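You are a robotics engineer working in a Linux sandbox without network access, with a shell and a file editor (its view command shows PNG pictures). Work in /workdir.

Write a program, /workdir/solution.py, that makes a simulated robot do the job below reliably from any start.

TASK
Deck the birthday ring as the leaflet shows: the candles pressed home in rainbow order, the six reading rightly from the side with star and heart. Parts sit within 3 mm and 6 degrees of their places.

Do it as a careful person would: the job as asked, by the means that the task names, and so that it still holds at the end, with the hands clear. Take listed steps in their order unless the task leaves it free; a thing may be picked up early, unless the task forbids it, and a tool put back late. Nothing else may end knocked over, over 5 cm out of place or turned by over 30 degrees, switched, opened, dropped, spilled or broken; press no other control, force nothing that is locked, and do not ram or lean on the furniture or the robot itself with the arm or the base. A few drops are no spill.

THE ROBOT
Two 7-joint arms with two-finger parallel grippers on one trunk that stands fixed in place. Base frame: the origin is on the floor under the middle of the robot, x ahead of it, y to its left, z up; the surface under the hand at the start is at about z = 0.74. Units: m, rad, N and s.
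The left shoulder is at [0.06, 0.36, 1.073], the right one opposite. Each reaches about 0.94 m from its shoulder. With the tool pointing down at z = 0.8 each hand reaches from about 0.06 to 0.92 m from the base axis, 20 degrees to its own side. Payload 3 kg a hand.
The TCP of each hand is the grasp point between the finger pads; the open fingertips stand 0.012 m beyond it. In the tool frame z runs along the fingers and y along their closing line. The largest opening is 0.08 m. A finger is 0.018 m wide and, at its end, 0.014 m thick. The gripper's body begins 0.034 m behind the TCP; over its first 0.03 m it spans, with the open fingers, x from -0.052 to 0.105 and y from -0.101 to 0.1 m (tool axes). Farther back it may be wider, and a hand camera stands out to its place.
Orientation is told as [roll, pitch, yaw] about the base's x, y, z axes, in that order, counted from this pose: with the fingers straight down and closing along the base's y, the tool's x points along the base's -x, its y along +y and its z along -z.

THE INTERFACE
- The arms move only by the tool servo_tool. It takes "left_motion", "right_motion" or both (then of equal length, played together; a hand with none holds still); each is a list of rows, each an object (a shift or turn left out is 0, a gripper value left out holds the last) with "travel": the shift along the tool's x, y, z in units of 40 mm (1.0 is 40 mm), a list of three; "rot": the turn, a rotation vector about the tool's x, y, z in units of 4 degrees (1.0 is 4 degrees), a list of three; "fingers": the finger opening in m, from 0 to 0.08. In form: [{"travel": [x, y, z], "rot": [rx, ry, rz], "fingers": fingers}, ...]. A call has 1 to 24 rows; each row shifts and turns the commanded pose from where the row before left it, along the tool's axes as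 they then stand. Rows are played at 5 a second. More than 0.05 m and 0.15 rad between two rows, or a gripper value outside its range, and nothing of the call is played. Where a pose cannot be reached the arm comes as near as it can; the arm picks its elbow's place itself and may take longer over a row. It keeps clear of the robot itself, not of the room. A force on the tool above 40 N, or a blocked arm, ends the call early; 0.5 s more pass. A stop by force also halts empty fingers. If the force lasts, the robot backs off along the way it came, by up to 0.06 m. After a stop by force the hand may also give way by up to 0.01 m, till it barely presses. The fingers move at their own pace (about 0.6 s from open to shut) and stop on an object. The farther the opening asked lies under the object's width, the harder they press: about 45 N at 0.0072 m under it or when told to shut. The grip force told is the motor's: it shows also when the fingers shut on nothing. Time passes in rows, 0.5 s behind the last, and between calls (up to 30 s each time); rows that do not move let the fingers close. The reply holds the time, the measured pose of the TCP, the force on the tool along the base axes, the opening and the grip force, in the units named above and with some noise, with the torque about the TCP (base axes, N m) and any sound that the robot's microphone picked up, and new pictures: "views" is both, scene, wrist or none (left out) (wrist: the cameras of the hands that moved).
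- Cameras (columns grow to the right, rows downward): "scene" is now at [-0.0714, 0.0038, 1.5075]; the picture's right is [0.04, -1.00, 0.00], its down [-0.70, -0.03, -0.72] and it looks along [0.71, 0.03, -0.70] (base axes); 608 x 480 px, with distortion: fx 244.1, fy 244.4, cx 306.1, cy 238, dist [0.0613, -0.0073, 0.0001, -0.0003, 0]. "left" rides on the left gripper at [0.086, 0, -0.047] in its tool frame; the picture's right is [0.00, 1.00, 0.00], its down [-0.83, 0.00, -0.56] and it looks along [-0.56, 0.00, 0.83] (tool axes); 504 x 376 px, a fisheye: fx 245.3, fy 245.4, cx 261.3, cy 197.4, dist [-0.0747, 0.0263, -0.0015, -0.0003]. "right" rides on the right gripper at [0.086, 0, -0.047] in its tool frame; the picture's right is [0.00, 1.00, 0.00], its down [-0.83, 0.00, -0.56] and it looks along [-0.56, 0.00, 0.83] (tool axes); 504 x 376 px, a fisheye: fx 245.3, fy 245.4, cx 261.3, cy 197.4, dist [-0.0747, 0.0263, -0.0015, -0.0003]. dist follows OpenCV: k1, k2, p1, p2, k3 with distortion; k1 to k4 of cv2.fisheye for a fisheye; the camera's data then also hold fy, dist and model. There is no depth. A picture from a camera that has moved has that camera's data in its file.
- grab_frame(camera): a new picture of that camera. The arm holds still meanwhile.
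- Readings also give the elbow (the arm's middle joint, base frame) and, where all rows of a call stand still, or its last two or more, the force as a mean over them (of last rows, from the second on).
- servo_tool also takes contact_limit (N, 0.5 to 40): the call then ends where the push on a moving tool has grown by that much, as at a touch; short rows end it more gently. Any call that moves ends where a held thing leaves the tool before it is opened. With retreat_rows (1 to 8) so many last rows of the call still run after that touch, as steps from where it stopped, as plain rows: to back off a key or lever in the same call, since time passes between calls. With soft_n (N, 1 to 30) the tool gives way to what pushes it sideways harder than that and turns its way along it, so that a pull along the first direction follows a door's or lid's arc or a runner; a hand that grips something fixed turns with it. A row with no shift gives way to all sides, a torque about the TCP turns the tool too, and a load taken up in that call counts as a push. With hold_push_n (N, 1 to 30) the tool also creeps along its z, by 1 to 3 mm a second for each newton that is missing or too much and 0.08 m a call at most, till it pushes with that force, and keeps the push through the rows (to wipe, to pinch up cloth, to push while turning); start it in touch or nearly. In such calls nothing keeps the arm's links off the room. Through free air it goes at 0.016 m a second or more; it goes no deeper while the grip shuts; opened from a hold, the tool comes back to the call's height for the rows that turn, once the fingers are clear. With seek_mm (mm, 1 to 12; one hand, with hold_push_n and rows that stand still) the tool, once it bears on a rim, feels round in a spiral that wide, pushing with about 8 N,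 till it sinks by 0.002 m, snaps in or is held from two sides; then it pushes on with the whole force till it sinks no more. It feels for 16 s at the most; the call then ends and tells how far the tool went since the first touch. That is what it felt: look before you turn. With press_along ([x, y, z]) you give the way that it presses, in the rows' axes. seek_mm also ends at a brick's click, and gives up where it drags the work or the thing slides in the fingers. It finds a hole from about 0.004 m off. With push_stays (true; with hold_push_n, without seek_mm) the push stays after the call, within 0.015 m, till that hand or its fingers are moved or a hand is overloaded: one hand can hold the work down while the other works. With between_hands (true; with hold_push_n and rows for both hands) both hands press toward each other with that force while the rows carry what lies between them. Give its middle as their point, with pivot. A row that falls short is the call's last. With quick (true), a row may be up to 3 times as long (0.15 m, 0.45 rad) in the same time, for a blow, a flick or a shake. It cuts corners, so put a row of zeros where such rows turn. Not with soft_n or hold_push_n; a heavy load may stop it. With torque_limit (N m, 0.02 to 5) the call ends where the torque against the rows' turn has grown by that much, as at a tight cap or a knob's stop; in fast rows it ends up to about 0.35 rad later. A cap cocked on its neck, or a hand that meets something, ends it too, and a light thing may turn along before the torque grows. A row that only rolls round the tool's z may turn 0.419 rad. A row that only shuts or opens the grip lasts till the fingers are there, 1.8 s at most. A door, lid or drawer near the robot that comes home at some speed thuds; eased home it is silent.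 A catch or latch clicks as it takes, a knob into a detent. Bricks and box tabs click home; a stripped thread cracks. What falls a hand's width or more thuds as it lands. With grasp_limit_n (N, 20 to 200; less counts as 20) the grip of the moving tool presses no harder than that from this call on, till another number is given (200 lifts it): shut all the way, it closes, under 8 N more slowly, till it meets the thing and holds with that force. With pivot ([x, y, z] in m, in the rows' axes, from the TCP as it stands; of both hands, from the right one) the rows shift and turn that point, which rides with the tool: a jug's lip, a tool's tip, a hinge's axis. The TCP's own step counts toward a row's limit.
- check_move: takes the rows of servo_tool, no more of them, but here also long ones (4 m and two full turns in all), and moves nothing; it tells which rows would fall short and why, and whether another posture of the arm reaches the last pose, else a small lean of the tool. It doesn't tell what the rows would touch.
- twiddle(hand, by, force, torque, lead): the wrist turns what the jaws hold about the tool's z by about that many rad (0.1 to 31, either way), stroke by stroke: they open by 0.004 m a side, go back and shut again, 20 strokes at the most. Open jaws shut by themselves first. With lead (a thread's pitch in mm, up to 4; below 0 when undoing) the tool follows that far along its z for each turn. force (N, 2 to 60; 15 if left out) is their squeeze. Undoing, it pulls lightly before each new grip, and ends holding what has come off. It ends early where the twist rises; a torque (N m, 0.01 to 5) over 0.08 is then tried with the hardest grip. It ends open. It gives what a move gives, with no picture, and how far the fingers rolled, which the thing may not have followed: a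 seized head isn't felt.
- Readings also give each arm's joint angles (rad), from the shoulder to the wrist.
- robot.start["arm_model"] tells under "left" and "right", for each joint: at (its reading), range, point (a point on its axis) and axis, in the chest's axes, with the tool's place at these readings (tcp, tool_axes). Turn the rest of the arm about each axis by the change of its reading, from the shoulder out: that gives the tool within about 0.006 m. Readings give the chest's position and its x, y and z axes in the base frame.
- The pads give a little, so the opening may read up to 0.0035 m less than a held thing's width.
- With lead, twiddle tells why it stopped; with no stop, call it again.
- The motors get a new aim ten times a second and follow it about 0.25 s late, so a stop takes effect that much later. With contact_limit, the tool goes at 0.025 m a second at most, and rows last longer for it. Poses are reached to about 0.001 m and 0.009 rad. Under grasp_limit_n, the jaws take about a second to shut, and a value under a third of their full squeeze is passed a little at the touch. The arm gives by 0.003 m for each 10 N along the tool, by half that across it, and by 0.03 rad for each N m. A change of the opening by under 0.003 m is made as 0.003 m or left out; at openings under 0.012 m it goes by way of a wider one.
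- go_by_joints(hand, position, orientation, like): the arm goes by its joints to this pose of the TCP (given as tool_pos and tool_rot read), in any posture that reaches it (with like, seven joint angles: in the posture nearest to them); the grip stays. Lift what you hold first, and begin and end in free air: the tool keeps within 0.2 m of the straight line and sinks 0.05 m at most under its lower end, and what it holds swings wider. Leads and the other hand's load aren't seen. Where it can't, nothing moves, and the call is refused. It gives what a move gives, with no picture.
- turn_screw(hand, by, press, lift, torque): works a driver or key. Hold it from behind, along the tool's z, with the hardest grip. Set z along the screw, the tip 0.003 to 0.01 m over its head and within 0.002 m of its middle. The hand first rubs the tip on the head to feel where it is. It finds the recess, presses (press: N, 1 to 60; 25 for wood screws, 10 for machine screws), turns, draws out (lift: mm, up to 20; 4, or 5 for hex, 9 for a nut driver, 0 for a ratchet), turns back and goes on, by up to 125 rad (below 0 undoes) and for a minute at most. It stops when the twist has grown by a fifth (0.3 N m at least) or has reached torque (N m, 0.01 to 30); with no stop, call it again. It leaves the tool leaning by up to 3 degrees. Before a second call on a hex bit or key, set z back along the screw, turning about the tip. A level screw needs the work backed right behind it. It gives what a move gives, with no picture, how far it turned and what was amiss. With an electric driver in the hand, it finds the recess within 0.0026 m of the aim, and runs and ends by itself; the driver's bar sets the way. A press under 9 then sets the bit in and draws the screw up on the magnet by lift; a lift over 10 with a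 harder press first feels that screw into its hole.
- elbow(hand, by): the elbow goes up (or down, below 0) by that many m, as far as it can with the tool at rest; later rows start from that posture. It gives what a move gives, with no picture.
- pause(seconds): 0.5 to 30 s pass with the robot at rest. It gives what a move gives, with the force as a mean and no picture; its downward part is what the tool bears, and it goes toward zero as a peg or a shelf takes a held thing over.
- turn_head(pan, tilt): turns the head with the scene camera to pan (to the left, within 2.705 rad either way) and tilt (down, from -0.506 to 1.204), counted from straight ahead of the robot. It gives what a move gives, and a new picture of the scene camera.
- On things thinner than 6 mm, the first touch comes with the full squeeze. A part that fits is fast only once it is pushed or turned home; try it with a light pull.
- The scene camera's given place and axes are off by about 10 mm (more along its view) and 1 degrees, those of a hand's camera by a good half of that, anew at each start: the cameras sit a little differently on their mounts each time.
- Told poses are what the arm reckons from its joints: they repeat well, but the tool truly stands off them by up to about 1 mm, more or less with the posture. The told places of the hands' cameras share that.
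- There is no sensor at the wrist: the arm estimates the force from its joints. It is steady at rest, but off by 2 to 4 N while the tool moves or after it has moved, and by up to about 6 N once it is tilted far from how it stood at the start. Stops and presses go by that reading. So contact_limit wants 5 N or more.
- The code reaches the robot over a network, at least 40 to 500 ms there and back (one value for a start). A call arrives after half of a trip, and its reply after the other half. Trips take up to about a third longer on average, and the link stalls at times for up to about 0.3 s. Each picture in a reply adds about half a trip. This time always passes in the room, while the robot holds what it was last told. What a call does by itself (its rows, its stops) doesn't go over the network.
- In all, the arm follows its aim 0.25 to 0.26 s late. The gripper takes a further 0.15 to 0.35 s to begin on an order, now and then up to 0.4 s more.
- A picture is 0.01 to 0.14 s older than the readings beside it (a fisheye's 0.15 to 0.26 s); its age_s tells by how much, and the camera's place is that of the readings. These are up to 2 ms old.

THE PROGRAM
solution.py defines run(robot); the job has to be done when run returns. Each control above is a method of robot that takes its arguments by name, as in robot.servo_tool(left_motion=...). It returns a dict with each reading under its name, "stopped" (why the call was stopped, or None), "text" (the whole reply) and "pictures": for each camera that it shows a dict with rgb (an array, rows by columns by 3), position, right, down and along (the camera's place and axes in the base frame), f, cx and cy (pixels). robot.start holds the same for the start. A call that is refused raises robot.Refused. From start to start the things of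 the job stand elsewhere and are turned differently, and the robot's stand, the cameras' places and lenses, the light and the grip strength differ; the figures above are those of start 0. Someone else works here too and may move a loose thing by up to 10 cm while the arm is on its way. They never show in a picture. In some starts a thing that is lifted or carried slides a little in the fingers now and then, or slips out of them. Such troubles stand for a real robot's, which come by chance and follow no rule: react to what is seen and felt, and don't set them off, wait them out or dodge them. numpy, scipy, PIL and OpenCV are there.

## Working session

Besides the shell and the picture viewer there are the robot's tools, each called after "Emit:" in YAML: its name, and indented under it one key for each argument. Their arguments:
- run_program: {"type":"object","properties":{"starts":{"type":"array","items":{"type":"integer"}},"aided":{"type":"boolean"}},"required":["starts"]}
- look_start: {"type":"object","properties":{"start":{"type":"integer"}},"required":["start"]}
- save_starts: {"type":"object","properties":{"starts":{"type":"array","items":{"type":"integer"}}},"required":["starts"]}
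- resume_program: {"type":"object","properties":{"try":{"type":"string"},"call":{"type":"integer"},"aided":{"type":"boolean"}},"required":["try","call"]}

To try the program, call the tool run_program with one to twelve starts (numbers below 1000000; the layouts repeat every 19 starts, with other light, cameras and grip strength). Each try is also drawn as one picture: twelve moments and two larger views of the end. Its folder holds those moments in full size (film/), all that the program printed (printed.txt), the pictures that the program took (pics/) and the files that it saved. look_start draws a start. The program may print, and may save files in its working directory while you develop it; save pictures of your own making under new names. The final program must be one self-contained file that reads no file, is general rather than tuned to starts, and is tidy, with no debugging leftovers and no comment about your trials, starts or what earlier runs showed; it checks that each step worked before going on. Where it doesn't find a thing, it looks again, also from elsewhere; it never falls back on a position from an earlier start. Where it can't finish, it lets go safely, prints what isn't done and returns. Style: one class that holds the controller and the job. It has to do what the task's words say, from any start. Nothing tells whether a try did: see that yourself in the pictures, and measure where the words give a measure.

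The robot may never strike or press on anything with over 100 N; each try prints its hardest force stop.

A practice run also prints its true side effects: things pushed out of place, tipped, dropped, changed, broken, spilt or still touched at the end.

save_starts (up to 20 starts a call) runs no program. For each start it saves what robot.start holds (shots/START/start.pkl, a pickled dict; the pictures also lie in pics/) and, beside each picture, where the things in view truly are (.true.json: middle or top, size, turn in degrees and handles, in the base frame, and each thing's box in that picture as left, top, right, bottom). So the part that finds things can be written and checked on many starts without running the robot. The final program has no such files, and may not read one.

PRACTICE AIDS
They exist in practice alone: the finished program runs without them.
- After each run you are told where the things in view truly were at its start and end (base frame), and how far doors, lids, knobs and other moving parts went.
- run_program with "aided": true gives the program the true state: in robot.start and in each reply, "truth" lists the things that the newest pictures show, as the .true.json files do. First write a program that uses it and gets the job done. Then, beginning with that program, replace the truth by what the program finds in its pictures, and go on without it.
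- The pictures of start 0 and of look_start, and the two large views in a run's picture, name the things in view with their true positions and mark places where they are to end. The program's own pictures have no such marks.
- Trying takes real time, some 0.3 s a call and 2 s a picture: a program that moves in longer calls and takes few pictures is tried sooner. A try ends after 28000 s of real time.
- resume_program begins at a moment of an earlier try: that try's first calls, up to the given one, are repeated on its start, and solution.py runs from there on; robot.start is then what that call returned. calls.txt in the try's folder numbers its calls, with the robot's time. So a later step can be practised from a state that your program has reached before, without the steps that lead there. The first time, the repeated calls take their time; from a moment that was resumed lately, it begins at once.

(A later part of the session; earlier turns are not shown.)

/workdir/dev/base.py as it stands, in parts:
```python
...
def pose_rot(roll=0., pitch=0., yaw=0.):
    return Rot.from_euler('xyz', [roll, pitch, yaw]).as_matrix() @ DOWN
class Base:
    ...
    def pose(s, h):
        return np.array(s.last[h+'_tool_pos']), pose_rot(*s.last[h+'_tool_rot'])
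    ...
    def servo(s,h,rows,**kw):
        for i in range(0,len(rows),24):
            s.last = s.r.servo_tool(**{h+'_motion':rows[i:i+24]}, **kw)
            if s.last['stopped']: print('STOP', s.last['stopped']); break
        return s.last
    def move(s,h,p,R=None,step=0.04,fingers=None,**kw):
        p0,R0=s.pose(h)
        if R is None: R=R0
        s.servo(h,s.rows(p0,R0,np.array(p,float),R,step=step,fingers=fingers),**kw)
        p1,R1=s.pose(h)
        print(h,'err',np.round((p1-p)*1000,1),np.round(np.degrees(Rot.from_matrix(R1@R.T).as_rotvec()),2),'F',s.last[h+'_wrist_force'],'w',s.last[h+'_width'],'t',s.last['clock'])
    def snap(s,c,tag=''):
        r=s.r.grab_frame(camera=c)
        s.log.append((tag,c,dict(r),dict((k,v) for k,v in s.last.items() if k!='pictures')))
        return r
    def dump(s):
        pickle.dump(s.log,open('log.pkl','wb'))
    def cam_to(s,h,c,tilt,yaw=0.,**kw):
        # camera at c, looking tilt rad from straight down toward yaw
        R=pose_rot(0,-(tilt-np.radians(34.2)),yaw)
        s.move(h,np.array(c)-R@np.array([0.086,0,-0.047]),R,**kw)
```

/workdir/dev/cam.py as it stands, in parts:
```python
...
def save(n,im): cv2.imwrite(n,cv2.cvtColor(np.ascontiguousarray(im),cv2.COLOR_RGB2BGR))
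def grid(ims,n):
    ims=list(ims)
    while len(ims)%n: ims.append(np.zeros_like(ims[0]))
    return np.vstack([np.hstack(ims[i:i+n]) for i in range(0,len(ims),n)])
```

View /workdir/v/a.png

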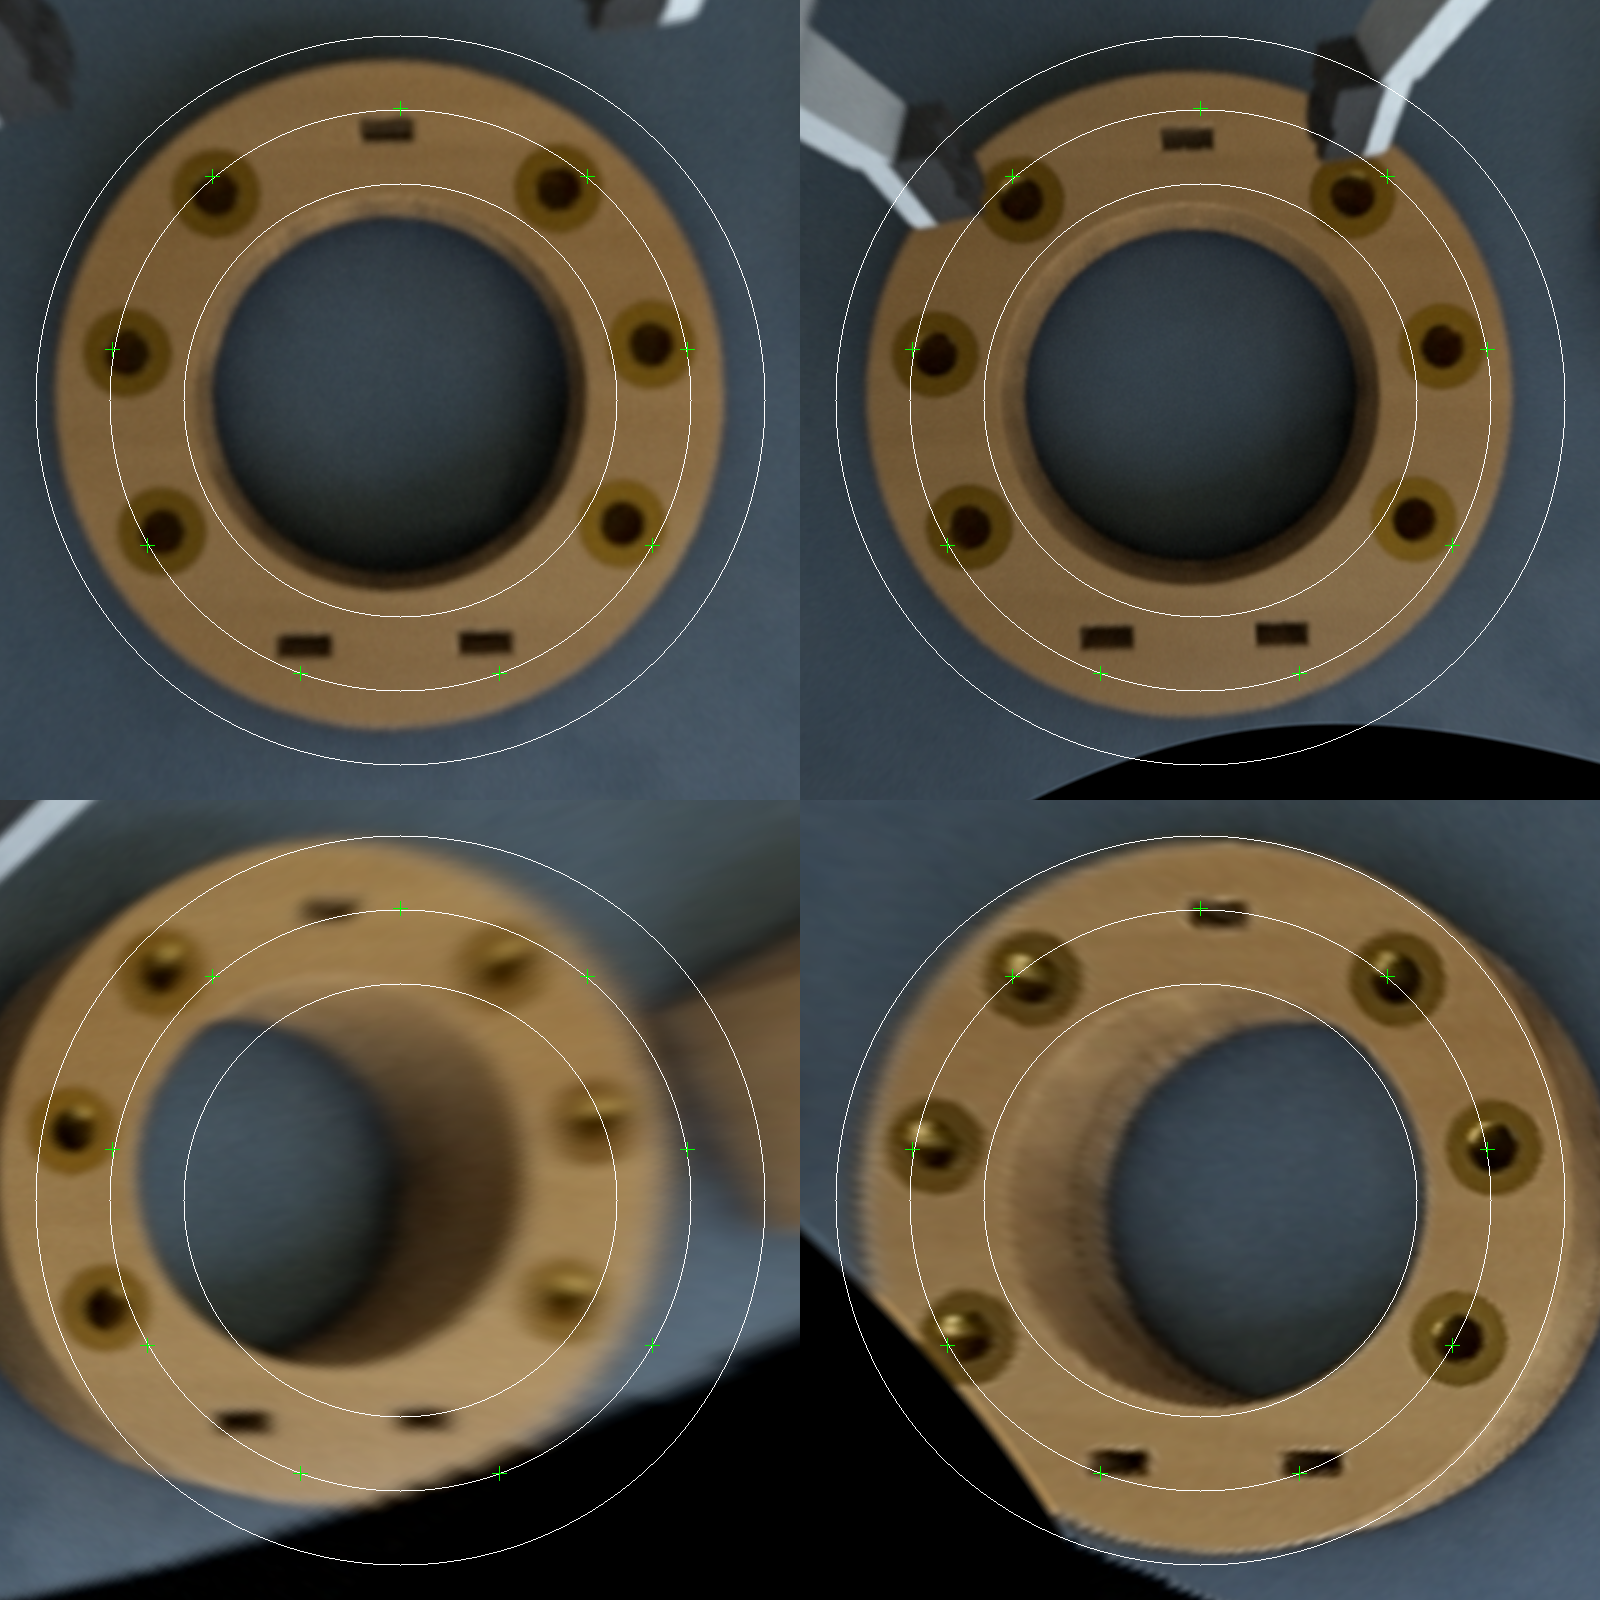

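```bash
cd /workdir; cat dev/base.py > solution.py; cat >> solution.py <<'EOF'
COL=['red','orange','yellow','green','blue','purple']
ANG=dict(six=90,yellow=130,orange=170,red=210,star=250,heart=290,purple=330,blue=10,green=50)
def things(t):
    best={}
    cs=[x for x in t if x['name']=='birthday candle']
    if len(cs)==6: best.update(zip(COL,cs))
    for x in t:
        k={'birthday ring':'ring','number six':'six','wooden star':'star','wooden heart':'heart','candle block':'block','figure holder':'holder','leaflet':'leaflet'}.get(x['name'])
        if k: best[k]=x
    return best
def short(r): return ' | '.join(l for l in r['text'].split('\n') if not any(k in l for k in ('joint','elbow','chest','head','_tool_','_wrist_','_width','_gripper','clock')))
def run(robot):
    b=Base(robot); T=things(robot.start['truth'])
    ring=np.array(T['ring']['centre']); ry=np.radians(T['ring']['yaw'])
    def st(h,tag):
        l=b.last; print('   ',tag,l[h+'_tool_pos'],l[h+'_tool_rot'],'F',l[h+'_wrist_force'],'M',l[h+'_wrist_torque'],'w',l[h+'_width'],l[h+'_gripper_force'],short(l))
    def tr(r,k):
        t=things(r['truth']); print('    truth',k,t.get(k),t.get('ring',{}).get('centre'),t.get('ring',{}).get('yaw'))
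    home=dict(left=[0.45,0.42,1.03],right=[0.45,-0.42,1.03])
    b.move('right',home['right'])
    for h in ('left','right'):
        for yaw,tilt,d in ((0,15,0.26),(0,45,0.22),(60,34,0.22),(-60,34,0.22),(-100 if h=='left' else 100,25,0.3),(0,20,0.18)):
            y=np.radians(yaw); t=np.radians(tilt)
            b.cam_to(h,[ring[0]-d*np.sin(t)*np.cos(y),ring[1]-d*np.sin(t)*np.sin(y),0.766+d*np.cos(t)],t,y)
            b.snap(h,'cal')
        b.move(h,[ring[0],ring[1],1.0],pose_rot())
        b.move(h,home[h],pose_rot())
    still=lambda n,f=None:[{'travel':[0,0,0]} if f is None else {'fingers':f} for _ in range(n)]
    for k in ('six','yellow','green','star'):
        h='right' if k in COL else 'left'; o='left' if h=='right' else 'right'
        p=np.array(T[k]['centre']); z={'six':0.826,'star':0.803,'heart':0.8}.get(k,0.824)
        yaw=np.radians(T['block']['yaw']+90) if k in COL else np.radians(T[k]['yaw'])
        w=ry+np.radians(ANG[k]); q=ring+0.1*np.array([np.cos(w),np.sin(w),0])
        print(k,p,q)
        b.move(h,[p[0],p[1],0.93],pose_rot(0,0,yaw),fingers=0.04); b.snap(h,k+' over')
        b.move(h,[p[0],p[1],0.875],pose_rot(0,0,yaw)); b.snap(h,k+' near')
        b.move(h,[p[0],p[1],z],pose_rot(0,0,yaw),contact_limit=8); b.snap(h,k+' around')
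        b.servo(h,still(1,0.0)); st(h,'shut'); tr(b.snap(h,k+' shut'),k)
        b.move(h,[p[0],p[1],z+0.03],pose_rot(0,0,yaw),step=0.005); st(h,'out')
        b.move(h,[p[0],p[1],0.96],pose_rot(0,0,yaw)); tr(b.snap(h,k+' lifted'),k)
        if k in ('six','yellow','star'):
            s=np.array([0.5,0.1 if h=='left' else -0.1,0.98]); b.move(h,s,pose_rot(0,0,0))
            sg=1 if h=='left' else -1
            b.cam_to(o,[0.5,s[1]-sg*0.2,0.99],np.radians(65),sg*np.pi/2); tr(b.snap(o,k+' side'),k)
            b.move(o,home[o],pose_rot())
        y2=ry if k not in COL else 0.
        b.move(h,[q[0],q[1],0.96],pose_rot(0,0,y2)); tr(b.snap(h,k+' above'),k)
        b.move(h,[q[0],q[1],z+0.016+0.006],pose_rot(0,0,y2)); tr(b.snap(h,k+' hover'),k)
        for i in range(12):
            b.servo(h,[{'travel':[0,0,0.05]}]+still(3),contact_limit=20); st(h,'down%d'%i)
            if b.last[h+'_wrist_force'][2]>9 or b.last['stopped']: break
        tr(b.snap(h,k+' touch'),k)
        b.servo(h,still(8),hold_push_n=28 if k in COL else 10,seek_mm=4); st(h,'seek')
        tr(b.snap(h,k+' pushed'),k)
        b.servo(h,still(1,0.035)); st(h,'open')
        b.move(h,b.pose(h)[0]*[1,1,0]+[0,0,0.95]); tr(b.snap(h,k+' done'),k)
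        b.move(h,home[h],pose_rot())
    b.dump()
EOF
```

```text
(no output)
```

Emit:
run_program:
  starts: [2]
  aided: true

```text
start 2: the program ran to its end; ended at 268 s after 172 calls; force stops 0; side effects: none; picture: runs/004_start2/film.png
truly, at the start (base frame, m): birthday ring middle [0.56, 0.1, 0.753], turned -98.0 degrees; number six middle [0.641, 0.389, 0.801], turned -26.0 degrees; wooden star middle [0.62, 0.344, 0.785], turned -26.0 degrees; wooden heart middle [0.663, 0.434, 0.783], turned -26.0 degrees; birthday candle middle [0.609, -0.171, 0.797], turned -72.0 degrees; birthday candle middle [0.567, -0.237, 0.797], turned -72.0 degrees; birthday candle middle [0.536, -0.142, 0.797], turned -72.0 degrees; birthday candle middle [0.624, -0.219, 0.797], turned -72.0 degrees; birthday candle middle [0.552, -0.19, 0.797], turned -72.0 degrees; birthday candle middle [0.593, -0.124, 0.797], turned -72.0 degrees; candle block middle [0.58, -0.18, 0.754], turned -72.0 degrees; figure holder middle [0.641, 0.389, 0.753], turned -116.0 degrees; leaflet middle [0.891, 0.125, 0.873], turned -85.0 degrees
truly, at the end (base frame, m): birthday ring middle [0.552, 0.101, 0.753], turned -99.0 degrees; number six middle [0.651, 0.085, 0.801], turned -99.0 degrees; wooden star middle [0.465, 0.15, 0.785], turned -99.0 degrees; wooden heart middle [0.663, 0.434, 0.783], turned -26.0 degrees; birthday candle middle [0.609, -0.171, 0.797], turned -72.0 degrees; birthday candle middle [0.567, -0.237, 0.797], turned -72.0 degrees; birthday candle middle [0.638, 0.152, 0.799], turned -75.0 degrees; birthday candle middle [0.617, 0.026, 0.799], turned -77.0 degrees; birthday candle middle [0.552, -0.19, 0.797], turned -72.0 degrees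; birthday candle middle [0.593, -0.124, 0.797], turned -72.0 degrees; figure holder middle [0.641, 0.389, 0.753], turned -116.0 degrees; candle block middle [0.58, -0.18, 0.754], turned -72.0 degrees
    down5 [0.4717, 0.1471, 0.8129] [-0.002, -0.003, -1.716] F [-0.2, -1.6, 0.4] M [-0.3, -0.14, 0.13] w 0.0079 26.1 left_mean force: [-0.14, -1.67, 0.43] | right_mean force: [0.21, 0.15, -0.43]
    down6 [0.4717, 0.1468, 0.8108] [-0.003, 0.0, -1.716] F [0.0, -0.9, 1.4] M [-0.16, 0.01, 0.09] w 0.0079 26.4 left_mean force: [0.02, -1.13, 1.53] | right_mean force: [0.03, -1.1, -0.31]
    down7 [0.4718, 0.1469, 0.8089] [-0.003, 0.0, -1.716] F [0.3, -0.1, 0.6] M [-0.15, -0.04, 0.13] w 0.0079 26.0 left_mean force: [0.25, -0.09, 0.74] | right_mean force: [-0.01, -1.28, -0.32]
    down8 [0.472, 0.1469, 0.8068] [-0.003, 0.0, -1.716] F [0.3, 2.5, -0.4] M [-0.43, -0.03, 0.22] w 0.0079 26.3 left_mean force: [0.31, 2.27, -0.41] | right_mean force: [0.01, -1.3, -0.34]
    down9 [0.4721, 0.147, 0.8047] [-0.003, 0.0, -1.716] F [1.1, 0.4, -0.6] M [-0.28, 0.01, 0.03] w 0.0079 25.9 left_mean force: [1.13, 0.51, -0.39] | right_mean force: [-0.01, -1.29, -0.31]
    down10 [0.472, 0.1469, 0.8032] [-0.003, 0.0, -1.716] F [0.6, 1.3, 2.3] M [-0.36, 0.02, 0.03] w 0.0079 25.2 left_mean force: [0.41, 1.25, 2.34] | right_mean force: [0.01, -1.28, -0.32]
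    down11 [0.4721, 0.1468, 0.8032] [-0.003, 0.002, -1.716] F [-0.5, 1.8, 6.0] M [-0.3, 0.06, 0.02] w 0.0079 26.3 left_mean force: [-0.52, 1.67, 6.2] | right_mean force: [0.02, -1.27, -0.34]
    truth star {'name': 'wooden star', 'centre': [0.472, 0.147, 0.785], 'size': [0.051, 0.008, 0.071], 'yaw': -98.0, 'tilt': 0, 'foot_top_z': [0.75, 0.821]} [0.56, 0.099, 0.753] -98.0
    seek [0.4634, 0.1506, 0.8024] [0.007, -0.009, -1.731] F [0.6, -8.5, 9.8] M [-0.26, -0.04, -0.06] w 0.0079 25.9 left_mean force: [0.47, -0.14, 8.13] | right_mean force: [0.64, -0.9, -1.17] | the left tool went since the first touch: [-0.0087, 0.004, -0.0008]
    truth star {'name': 'wooden star', 'centre': [0.464, 0.151, 0.786], 'size': [0.051, 0.008, 0.071], 'yaw': -99.0, 'tilt': 1, 'foot_top_z': [0.75, 0.821]} [0.552, 0.101, 0.753] -99.0
    open [0.4633, 0.1506, 0.8024] [0.007, -0.009, -1.731] F [0.3, 0.9, -0.4] M [-0.24, -0.01, 0.01] w 0.035 0.1 left_mean force: [0.23, 0.67, -0.42] | right_mean force: [-0.29, 1.32, -1.31]
left err [-0.6  2.  -4. ] [ 0.48  0.45 -0.  ] F [-0.5, -0.1, 0.9] w 0.035 t 264.1
    truth star {'name': 'wooden star', 'centre': [0.465, 0.15, 0.785], 'size': [0.051, 0.008, 0.071], 'yaw': -99.0, 'tilt': 0, 'foot_top_z': [0.75, 0.821]} [0.552, 0.101, 0.753] -99.0
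left err [-1.2  0.7  0.8] [ 0.   -0.17  0.29] F [1.0, 1.4, 0.8] w 0.035 t 267.6
```

```bash
cd /workdir; sed -e 's/| right_mean force: [^]]*]//' -e 's/left_mean force: [^]]*]//' -e "s/'size.*'yaw'/yaw/" -e "s/'name': //" runs/004_start2/printed.txt | sed -n '18,150p' | cut -c1-210 | grep -v "down[01]  *\["
```

```text
six [0.641 0.389 0.801] [0.65902681 0.08608269 0.753     ]
left err [-0.1  0.  -0.7] [ 0.1   0.21 -0.13] F [-1.7, 0.3, 1.0] w 0.0401 t 48.1
left err [0.2 0.  0.5] [0.05 0.1  0.05] F [-0.5, 2.5, -0.7] w 0.0401 t 49.2
left err [0.2 0.4 0.3] [ 0.15  0.05 -0.13] F [0.1, 0.3, 0.4] w 0.0401 t 51.9
    shut [0.6411, 0.3893, 0.8262] [0.0, 0.002, -0.456] F [-0.1, 0.1, 0.1] M [0.08, -0.02, 0.05] w 0.0077 26.2  
    truth six {'number six', 'centre': [0.641, 0.389, 0.801], yaw: -26.0, 'tilt': 0, 'foot_top_z': [0.75, 0.852]} [0.56, 0.1, 0.753] -98.0
left err [-0.4 -0.4  0. ] [0.05 0.1  0.05] F [-0.1, 0.7, 0.5] w 0.0079 t 55.2
    out [0.6406, 0.3886, 0.856] [0.0, 0.002, -0.453] F [-0.1, 0.7, 0.5] M [-0.1, 0.09, -0.22] w 0.0079 26.0 
left err [-1.1  0.7 -0.1] [ 0.13 -0.38 -0.13] F [-0.2, 2.3, -0.8] w 0.0079 t 56.4
    truth six {'number six', 'centre': [0.64, 0.39, 0.935], yaw: -26.0, 'tilt': 0, 'foot_top_z': [0.884, 0.986]} [0.56, 0.1, 0.753] -98.0
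left err [2.2 0.1 1.2] [-0.11 -0.11  0.29] F [-0.6, -0.4, 1.5] w 0.0079 t 59.6
right err [ 3.6 -7.4  3.1] [ 2.32  0.19 -0.15] F [-0.3, -22.7, 4.0] w 0.0799 t 62.8
    truth six {'number six', 'centre': [0.504, 0.108, 0.954], yaw: 1.0, 'tilt': 3, 'foot_top_z': [0.903, 1.005]} [0.56, 0.1, 0.753] -98.0
right err [-2.6  8.5 13.6] [-2.12 -0.11 -0.12] F [0.5, -0.1, -1.0] w 0.0799 t 66.1
left err [-0.6  0.2 -0.1] [ 0.02  0.11 -0.03] F [-0.3, 0.5, -0.3] w 0.0079 t 69.4
    truth six {'number six', 'centre': [0.659, 0.086, 0.935], yaw: -98.0, 'tilt': 0, 'foot_top_z': [0.884, 0.986]} [0.56, 0.1, 0.753] -98.0
left err [ 0.8 -1.1  0.7] [0.   0.   0.08] F [0.8, 0.4, -0.3] w 0.0079 t 71.5
    truth six {'number six', 'centre': [0.66, 0.085, 0.824], yaw: -98.0, 'tilt': 0, 'foot_top_z': [0.773, 0.875]} [0.56, 0.1, 0.753] -98.0
    down2 [0.6597, 0.085, 0.8428] [0.0, 0.0, -1.709] F [1.2, 2.3, 0.1] M [-0.48, 0.24, 0.0] w 0.0079 25.8  
    down3 [0.6595, 0.0851, 0.8407] [0.0, 0.0, -1.709] F [-0.7, 1.1, 0.3] M [-0.25, -0.05, -0.06] w 0.0079 25.1  
    down4 [0.6597, 0.0854, 0.8398] [-0.002, 0.001, -1.709] F [-0.8, 2.9, 3.5] M [-0.16, 0.07, 0.07] w 0.0079 26.1  
    down5 [0.6601, 0.0851, 0.8398] [-0.002, 0.003, -1.709] F [-1.6, 4.0, 6.4] M [0.03, 0.12, 0.06] w 0.0079 26.6  
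    down6 [0.66, 0.0853, 0.8394] [-0.002, 0.003, -1.709] F [-1.5, 3.1, 10.1] M [0.25, 0.19, -0.01] w 0.0079 26.3  
    truth six {'number six', 'centre': [0.66, 0.085, 0.814], yaw: -98.0, 'tilt': 1, 'foot_top_z': [0.763, 0.866]} [0.56, 0.1, 0.753] -98.0
STOP stopped in row 8 (left hand): it sank and bears again, or is held from two sides; the commanded pose is now the measured one
    seek [0.6583, 0.0863, 0.8262] [0.016, -0.022, -1.71] F [-0.5, -0.7, 2.6] M [-0.07, 0.19, 0.0] w 0.0079 25.5   | the left tool went since the first touch: [-0.0015, 0.0011, -0.0132] | stopped in row 8 (left 
    truth six {'number six', 'centre': [0.659, 0.086, 0.801], yaw: -98.0, 'tilt': 1, 'foot_top_z': [0.75, 0.852]} [0.56, 0.1, 0.753] -98.0
    open [0.6586, 0.0862, 0.8263] [0.016, -0.022, -1.71] F [-1.0, -0.6, 1.3] M [-0.15, -0.08, -0.02] w 0.035 0.1  
left err [ 0.8 -0.3 -0.4] [0. 0. 0.] F [1.1, 2.5, 0.2] w 0.035 t 86.6
    truth six {'number six', 'centre': [0.659, 0.086, 0.801], yaw: -98.0, 'tilt': 0, 'foot_top_z': [0.75, 0.852]} [0.56, 0.1, 0.753] -98.0
left err [-1.   0.7 -0.4] [-0.11 -0.23  0.29] F [0.9, 1.8, -0.2] w 0.035 t 90.3
yellow [ 0.536 -0.142  0.797] [0.64480481 0.15299193 0.753     ]
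right err [-0.5  0.7 -0.6] [ 0.05  0.02 -0.01] F [-0.6, 0.3, -0.6] w 0.0401 t 92.4
right err [ 0.5 -1.6  0. ] [ 0.02  0.13 -0.01] F [-0.6, 2.0, -0.2] w 0.0401 t 93.5
right err [ 0.4 -0.1 -0.1] [ 0.05  0.02 -0.01] F [-0.5, 1.9, 1.5] w 0.0401 t 96.2
    shut [0.5364, -0.1421, 0.8239] [0.0, 0.0, 0.314] F [-0.4, 1.9, 1.4] M [-0.21, 0.09, 0.16] w 0.0149 26.2  
    truth yellow {'birthday candle', 'centre': [0.536, -0.142, 0.798], yaw: -72.0, 'tilt': 0, 'foot_top_z': [0.75, 0.845]} [0.56, 0.1, 0.753] -98.0
right err [0.  0.1 0.1] [ 0.05  0.02 -0.01] F [1.0, -0.1, -0.6] w 0.0149 t 99.5
    out [0.536, -0.1419, 0.8541] [0.001, 0.0, 0.314] F [1.0, -0.1, -0.6] M [0.09, 0.24, 0.01] w 0.0149 26.8 
right err [-0.3  0.4  0.1] [-0.04  0.11 -0.01] F [1.4, -0.3, -2.2] w 0.0149 t 100.7
    truth yellow {'birthday candle', 'centre': [0.535, -0.142, 0.934], yaw: -72.0, 'tilt': 0, 'foot_top_z': [0.886, 0.981]} [0.56, 0.1, 0.753] -98.0
right err [ 0.4  0.  -0.3] [ 0.12 -0.29  0.23] F [-0.5, -0.1, -0.2] w 0.0149 t 102.0
left err [3.3 7.  3.2] [-2.37 -0.24  0.14] F [1.7, 24.1, 3.4] w 0.035 t 105.2
    truth yellow {'birthday candle', 'centre': [0.501, -0.107, 0.951], yaw: -90.0, 'tilt': 3, 'foot_top_z': [0.903, 0.999]} [0.56, 0.1, 0.753] -98.0
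left err [-2.3 -8.3 13.8] [ 2.18  0.51 -0.3 ] F [-0.3, 0.7, 0.7] w 0.035 t 108.6
right err [ 1.7 -0.6 -0.8] [-0.17  0.   -0.17] F [-1.0, 0.5, -1.8] w 0.0149 t 110.8
    truth yellow {'birthday candle', 'centre': [0.646, 0.152, 0.932], yaw: -90.0, 'tilt': 0, 'foot_top_z': [0.885, 0.98]} [0.56, 0.1, 0.753] -98.0
right err [-0.5  0.3  0.8] [-0.   -0.11 -0.4 ] F [0.7, 0.3, 0.6] w 0.0149 t 112.1
    truth yellow {'birthday candle', 'centre': [0.644, 0.153, 0.82], yaw: -90.0, 'tilt': 0, 'foot_top_z': [0.773, 0.868]} [0.56, 0.1, 0.753] -98.0
    down2 [0.6444, 0.153, 0.8401] [-0.002, 0.0, -0.007] F [-0.4, -2.2, 1.2] M [0.16, -0.01, -0.09] w 0.0149 25.5  
    down3 [0.6442, 0.1528, 0.8382] [-0.002, 0.0, -0.007] F [0.2, 2.6, 1.4] M [-0.34, 0.09, -0.04] w 0.0149 26.2  
    down4 [0.6444, 0.1529, 0.8361] [-0.002, -0.002, -0.007] F [-0.3, 1.7, 1.5] M [-0.34, -0.04, 0.03] w 0.0149 26.0  
    down5 [0.6446, 0.153, 0.8336] [-0.002, 0.0, -0.007] F [0.5, 1.5, 1.5] M [-0.19, 0.17, 0.17] w 0.0149 26.1  
    down6 [0.6445, 0.153, 0.8321] [-0.002, 0.0, -0.007] F [-1.0, 0.1, 0.2] M [-0.06, 0.05, 0.14] w 0.0149 26.1  
    down7 [0.6446, 0.1531, 0.8303] [-0.002, 0.0, -0.007] F [-0.7, -0.4, -0.2] M [0.0, 0.07, 0.07] w 0.0149 26.0  
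    down8 [0.6445, 0.153, 0.8282] [-0.002, 0.0, -0.007] F [0.0, 1.1, -0.2] M [-0.07, 0.03, 0.07] w 0.0149 26.0  
    down9 [0.6443, 0.153, 0.8263] [-0.002, 0.0, -0.007] F [1.4, 1.6, -1.5] M [-0.16, 0.34, -0.05] w 0.0149 25.4  
    down10 [0.6446, 0.1531, 0.8252] [-0.002, 0.0, -0.007] F [-1.1, 1.8, 2.3] M [-0.29, 0.04, -0.05] w 0.0149 26.5  
    down11 [0.6449, 0.1534, 0.8251] [-0.002, -0.002, -0.007] F [-1.3, 1.5, 5.8] M [-0.32, 0.07, -0.04] w 0.0149 26.3  
    truth yellow {'birthday candle', 'centre': [0.644, 0.153, 0.799], yaw: -90.0, 'tilt': 0, 'foot_top_z': [0.751, 0.846]} [0.56, 0.1, 0.753] -98.0
    seek [0.645, 0.1534, 0.8219] [0.003, 0.002, -0.01] F [-0.1, 0.3, 7.2] M [0.33, 0.39, 0.0] w 0.0149 26.0   | the right tool went since the first touch: [0.0002, 0.0, -0.003]
    truth yellow {'birthday candle', 'centre': [0.645, 0.153, 0.799], yaw: -73.0, 'tilt': 1, 'foot_top_z': [0.751, 0.846]} [0.56, 0.1, 0.753] -98.0
    open [0.6448, 0.1532, 0.8219] [0.003, 0.002, -0.01] F [2.0, 0.0, -0.4] M [0.04, 0.31, 0.07] w 0.035 0.1  
right err [-0.1 -0.7 -4.7] [-0.06  0.    0.46] F [0.0, -0.2, -1.2] w 0.035 t 148.6
    truth yellow {'birthday candle', 'centre': [0.645, 0.153, 0.799], yaw: -74.0, 'tilt': 0, 'foot_top_z': [0.751, 0.846]} [0.56, 0.1, 0.753] -98.0
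right err [ 0.4 -0.2  0.9] [ 0.11 -0.17  0.  ] F [-0.6, 1.9, 1.0] w 0.035 t 152.5
green [ 0.624 -0.219  0.797] [0.62691306 0.02568552 0.753     ]
right err [ 0.   0.3 -1.3] [-0.25  0.22 -0.01] F [-1.1, -0.9, 1.1] w 0.0401 t 154.8
right err [0.1 0.  0.4] [-0.31  0.02 -0.01] F [0.0, 0.9, 3.2] w 0.0401 t 155.9
right err [ 0.4 -0.7  0.4] [ 0.22  0.07 -0.01] F [-0.3, -0.6, 0.0] w 0.0401 t 158.6
    shut [0.6244, -0.2201, 0.8239] [0.004, 0.0, 0.314] F [-0.8, -1.0, 0.0] M [-0.01, -0.04, 0.2] w 0.0149 26.1  
    truth green {'birthday candle', 'centre': [0.624, -0.22, 0.798], yaw: -72.0, 'tilt': 1, 'foot_top_z': [0.75, 0.845]} [0.56, 0.1, 0.753] -98.0
right err [-0.3  0.6  0.1] [0.16 0.05 0.11] F [1.2, 2.1, -1.7] w 0.0149 t 161.9
    out [0.6237, -0.2184, 0.8541] [0.003, 0.0, 0.316] F [1.2, 2.1, -1.7] M [-0.07, 0.12, 0.06] w 0.0149 26.0 
right err [-0.8  0.1 -0.1] [-0.24 -0.2  -0.01] F [0.6, 1.5, -1.8] w 0.0149 t 163.1
    truth green {'birthday candle', 'centre': [0.624, -0.219, 0.934], yaw: -72.0, 'tilt': 0, 'foot_top_z': [0.886, 0.981]} [0.56, 0.1, 0.753] -98.0
right err [0.6 0.9 0.1] [0.11 0.   0.29] F [-2.8, -0.2, -0.4] w 0.0149 t 165.3
    truth green {'birthday candle', 'centre': [0.627, 0.027, 0.934], yaw: -90.0, 'tilt': 1, 'foot_top_z': [0.886, 0.981]} [0.56, 0.1, 0.753] -98.0
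right err [ 0.9 -0.3  0.7] [ 0.29 -0.12 -0.29] F [-3.3, 1.7, -0.4] w 0.0149 t 166.6
    truth green {'birthday candle', 'centre': [0.628, 0.026, 0.82], yaw: -90.0, 'tilt': 1, 'foot_top_z': [0.773, 0.868]} [0.56, 0.1, 0.753] -98.0
    down2 [0.6277, 0.0253, 0.8407] [0.005, 0.0, -0.005] F [-0.7, 1.5, -1.2] M [-0.23, 0.21, 0.36] w 0.0149 26.6  
    down3 [0.6275, 0.0253, 0.8387] [0.005, 0.0, -0.005] F [-0.6, 1.0, -1.1] M [-0.15, 0.03, 0.28] w 0.0149 26.8  
    down4 [0.6275, 0.0252, 0.8364] [0.005, 0.0, -0.005] F [-0.1, 1.5, 1.2] M [-0.21, 0.16, 0.27] w 0.0149 25.4  
    down5 [0.6277, 0.0254, 0.8343] [0.005, 0.0, -0.005] F [-2.1, 2.1, 0.9] M [-0.31, -0.16, 0.29] w 0.0149 26.0  
    down6 [0.6275, 0.0253, 0.8327] [0.005, 0.0, -0.005] F [-0.6, 1.2, 0.9] M [-0.31, -0.03, 0.37] w 0.0149 26.5  
    down7 [0.6274, 0.0253, 0.8305] [0.005, 0.0, -0.005] F [-0.3, 1.7, 0.4] M [-0.22, 0.0, 0.34] w 0.0149 25.9  
    down8 [0.6276, 0.0254, 0.8281] [0.005, 0.0, -0.005] F [-0.9, 1.3, -0.5] M [-0.24, -0.11, 0.41] w 0.0149 26.1  
    down9 [0.6276, 0.0254, 0.8268] [0.005, 0.0, -0.005] F [0.3, 1.3, 0.4] M [-0.14, -0.08, 0.36] w 0.0149 26.8  
    down10 [0.6276, 0.0253, 0.8248] [0.005, 0.0, -0.005] F [0.6, 1.1, -0.3] M [-0.05, 0.1, 0.22] w 0.0149 26.2  
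    down11 [0.6277, 0.0254, 0.8247] [0.003, 0.0, -0.005] F [-0.2, 0.4, 2.7] M [-0.06, 0.17, 0.22] w 0.0149 26.6  
    truth green {'birthday candle', 'centre': [0.628, 0.026, 0.799], yaw: -90.0, 'tilt': 0, 'foot_top_z': [0.751, 0.846]} [0.56, 0.1, 0.753] -98.0
    seek [0.6278, 0.0254, 0.8219] [0.004, -0.007, 0.012] F [-0.5, 0.7, 4.7] M [0.03, 0.15, 0.17] w 0.0149 26.2   | the right tool went since the first touch: [0.0001, -0.0003, -0.0032]
    truth green {'birthday candle', 'centre': [0.628, 0.025, 0.799], yaw: -71.0, 'tilt': 1, 'foot_top_z': [0.751, 0.846]} [0.56, 0.099, 0.753] -98.0
    open [0.6278, 0.0252, 0.8221] [0.004, -0.007, 0.012] F [1.3, 1.0, -1.6] M [-0.18, 0.21, 0.16] w 0.035 0.1  
right err [-0.9 -0.7 -5. ] [-0.11  0.11 -1.2 ] F [2.1, -0.4, -0.4] w 0.035 t 203.3
    truth green {'birthday candle', 'centre': [0.627, 0.025, 0.799], yaw: -76.0, 'tilt': 0, 'foot_top_z': [0.751, 0.846]} [0.56, 0.099, 0.753] -98.0
right err [0.5 0.2 1.1] [ 0.    0.17 -0.11] F [0.2, 0.8, 0.4] w 0.035 t 206.6
star [0.62  0.344 0.785] [0.47170524 0.14694716 0.753     ]
left err [0.5 1.8 0.7] [-0.05 -0.1   0.62] F [-0.1, 1.2, -0.5] w 0.0401 t 209.1
left err [-0.6 -0.7 -1.1] [ 0.    0.   -0.41] F [-0.7, -0.3, -0.1] w 0.0401 t 210.9
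left err [0.  0.  0.4] [0.  0.  0.1] F [-0.7, -1.1, -0.6] w 0.0401 t 214.5
    shut [0.62, 0.344, 0.8033] [0.0, 0.0, -0.452] F [-0.6, -1.2, -0.5] M [0.08, -0.01, 0.14] w 0.0079 26.0  
    truth star {'wooden star', 'centre': [0.62, 0.344, 0.785], yaw: -26.0, 'tilt': 0, 'foot_top_z': [0.75, 0.821]} [0.56, 0.099, 0.753] -98.0
left err [-0.3  0.2  0.4] [0.  0.  0.1] F [0.8, 0.3, -1.3] w 0.0079 t 218.0
    out [0.6197, 0.3442, 0.8334] [0.0, 0.0, -0.452] F [0.8, 0.3, -1.3] M [-0.19, 0.06, -0.16] w 0.0079 26.1 
left err [ 0.9  0.3 -0.5] [-0.05  0.15  0.1 ] F [-0.8, 1.1, -0.6] w 0.0079 t 219.4
    truth star {'wooden star', 'centre': [0.62, 0.344, 0.942], yaw: -26.0, 'tilt': 0, 'foot_top_z': [0.907, 0.978]} [0.56, 0.099, 0.753] -98.0
left err [-0.5  0.9 -0.5] [ 0.29 -0.17 -0.4 ] F [-0.5, 2.5, -0.1] w 0.0079 t 222.2
right err [ 2.  -7.6  3.1] [ 2.09 -0.19 -0.05] F [0.8, -20.3, 3.5] w 0.035 t 225.4
    truth star {'wooden star', 'centre': [0.501, 0.109, 0.959], yaw: 0.0, 'tilt': 2, 'foot_top_z': [0.924, 0.995]} [0.56, 0.099, 0.753] -98.0
right err [-2.3  9.  12. ] [-2.01 -0.12  0.17] F [0.8, -0.7, -1.8] w 0.035 t 228.7
left err [-0.6 -0.9 -0.1] [-0.28  0.04  0.48] F [0.1, 1.7, -1.1] w 0.0079 t 232.8
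    truth star {'wooden star', 'centre': [0.471, 0.146, 0.942], yaw: -98.0, 'tilt': 0, 'foot_top_z': [0.906, 0.977]} [0.56, 0.099, 0.753] -98.0
left err [-0.4  0.6 -0.7] [ 0.15  0.27 -0.38] F [0.5, 0.9, -0.8] w 0.0079 t 234.4
    truth star {'wooden star', 'centre': [0.471, 0.148, 0.806], yaw: -98.0, 'tilt': 0, 'foot_top_z': [0.771, 0.842]} [0.56, 0.099, 0.753] -98.0
    down2 [0.4713, 0.1476, 0.8189] [-0.004, 0.0, -1.716] F [-0.1, 1.7, -0.3] M [-0.23, 0.08, 0.0] w 0.0079 26.3  
    down3 [0.4714, 0.1474, 0.8175] [-0.002, 0.0, -1.716] F [-0.1, 0.6, 0.8] M [-0.25, -0.12, 0.18] w 0.0079 26.0  
    down4 [0.4718, 0.1469, 0.8148] [-0.002, -0.002, -1.716] F [1.0, -2.2, -0.4] M [0.05, -0.06, 0.11] w 0.0079 25.8  
    down5 [0.4717, 0.1471, 0.8129] [-0.002, -0.003, -1.716] F [-0.2, -1.6, 0.4] M [-0.3, -0.14, 0.13] w 0.0079 26.1  
    down6 [0.4717, 0.1468, 0.8108] [-0.003, 0.0, -1.716] F [0.0, -0.9, 1.4] M [-0.16, 0.01, 0.09] w 0.0079 26.4  
    down7 [0.4718, 0.1469, 0.8089] [-0.003, 0.0, -1.716] F [0.3, -0.1, 0.6] M [-0.15, -0.04, 0.13] w 0.0079 26.0  
    down8 [0.472, 0.1469, 0.8068] [-0.003, 0.0, -1.716] F [0.3, 2.5, -0.4] M [-0.43, -0.03, 0.22] w 0.0079 26.3  
    down9 [0.4721, 0.147, 0.8047] [-0.003, 0.0, -1.716] F [1.1, 0.4, -0.6] M [-0.28, 0.01, 0.03] w 0.0079 25.9  
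    down10 [0.472, 0.1469, 0.8032] [-0.003, 0.0, -1.716] F [0.6, 1.3, 2.3] M [-0.36, 0.02, 0.03] w 0.0079 25.2  
    down11 [0.4721, 0.1468, 0.8032] [-0.003, 0.002, -1.716] F [-0.5, 1.8, 6.0] M [-0.3, 0.06, 0.02] w 0.0079 26.3  
```

```bash
cd /workdir; python3 -c "
import sys; sys.path.insert(0,'dev')
from cam import *
import pickle
L=pickle.load(open('runs/004_start2/log.pkl','rb'))
ims=[]
for l in L:
    if l[0].split()[0] in ('six','yellow','star') and l[0].split()[1] in ('near','shut','lifted','side','hover','done'):
        im=np.ascontiguousarray(l[2]['pictures'][l[1]]['rgb'][::-1,::-1][20:330,90:400]); cv2.putText(im,l[0],(5,300),0,0.6,(255,255,0),2); ims.append(im)
save('v/a.png',grid(ims,6))
"
```

```text
(no output)
```

View /workdir/v/a.png

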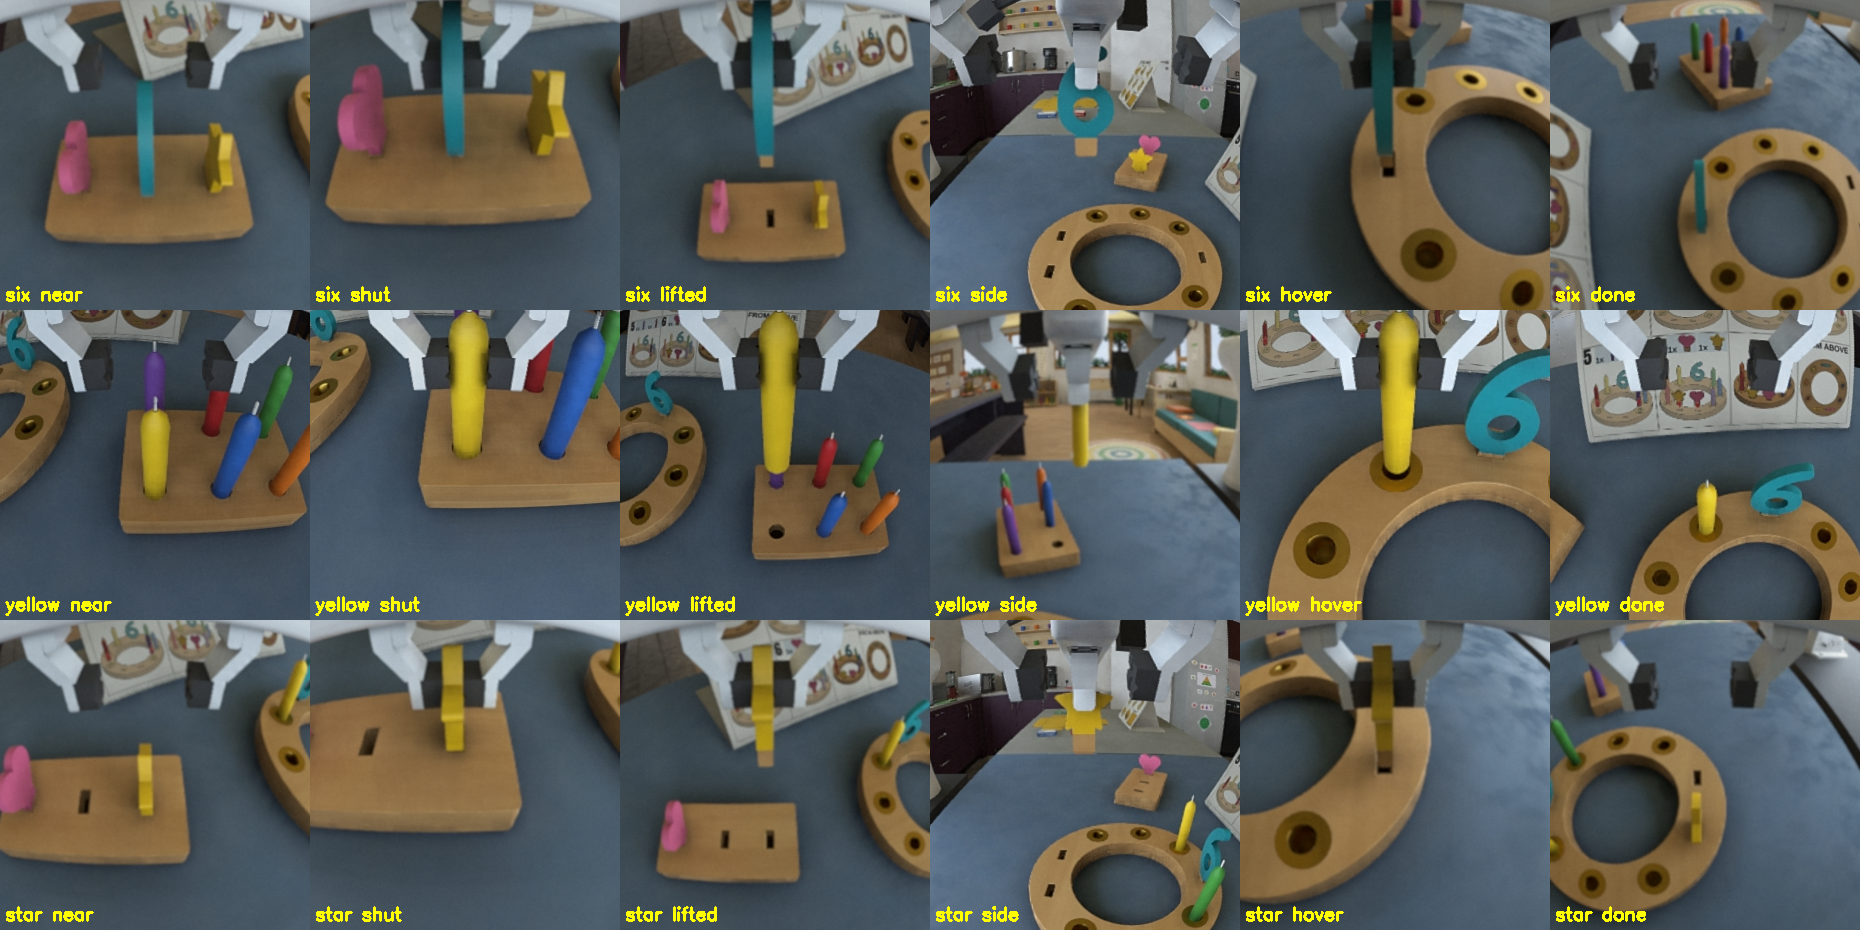

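```bash
cd /workdir; awk '$2>112 && $2<150' runs/004_start2/calls.txt | tr '\n' ';'; cat dev/base.py > solution.py; cat >> solution.py <<'EOF'
COL=['red','orange','yellow','green','blue','purple']
def short(r): return ' | '.join(l for l in r['text'].split('\n') if not any(k in l for k in ('joint','elbow','chest','head','_tool_','_wrist_','_width','_gripper','clock','left_mean')))
def run(robot):
    b=Base(robot); h='right'
    def st(tag):
        l=b.last; print('   ',tag,l[h+'_tool_pos'],'F',l[h+'_wrist_force'],'w',l[h+'_width'],short(l))
    def tr(r):
        print('    truth',[(x['centre'],x['foot_top_z'],x['tilt']) for x in r['truth'] if x['name']=='birthday candle' and x['centre'][1]>0.1])
    still=lambda n,f=None:[{'travel':[0,0,0]} if f is None else {'fingers':f} for _ in range(n)]
    st('begin'); print(robot.start.keys())
    for i in range(8):
        b.servo(h,[{'travel':[0,0,0.03]}]+still(3)); st('down%d'%i)
    tr(b.snap(h))
    b.servo(h,[{'travel':[0,0,-0.05]}]+still(1,0.035)); st('open')
    p=b.pose(h)[0]
    b.move(h,[p[0],p[1],0.875]); b.servo(h,still(1,0.0)); tr(b.snap(h))
    b.servo(h,[{'travel':[0,0,0.05]}]*20,contact_limit=5); st('touch'); b.snap(h)
    for i in range(10):
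        b.servo(h,[{'travel':[0,0,0.03]}]+still(3)); st('down%d'%i)
        if b.last[h+'_wrist_force'][2]>32: break
    tr(b.snap(h))
    b.move(h,[p[0],p[1],0.9]);tr(b.snap(h))
    b.dump()
EOF
```

```text
80 112.1 s servo_tool;81 112.1 s grab_frame;82 113.5 s servo_tool;83 114.9 s servo_tool;84 116.3 s servo_tool;85 117.7 s servo_tool;86 119.0 s servo_tool;87 120.4 s servo_tool;88 121.8 s servo_tool;89 123.2 s servo_tool;90 124.5 s servo_tool;91 125.9 s servo_tool;92 127.3 s servo_tool;93 128.7 s servo_tool;94 128.7 s grab_frame;95 145.6 s servo_tool;96 145.6 s grab_frame;97 147.3 s servo_tool;98 148.6 s servo_tool;99 148.7 s grab_frame;
```

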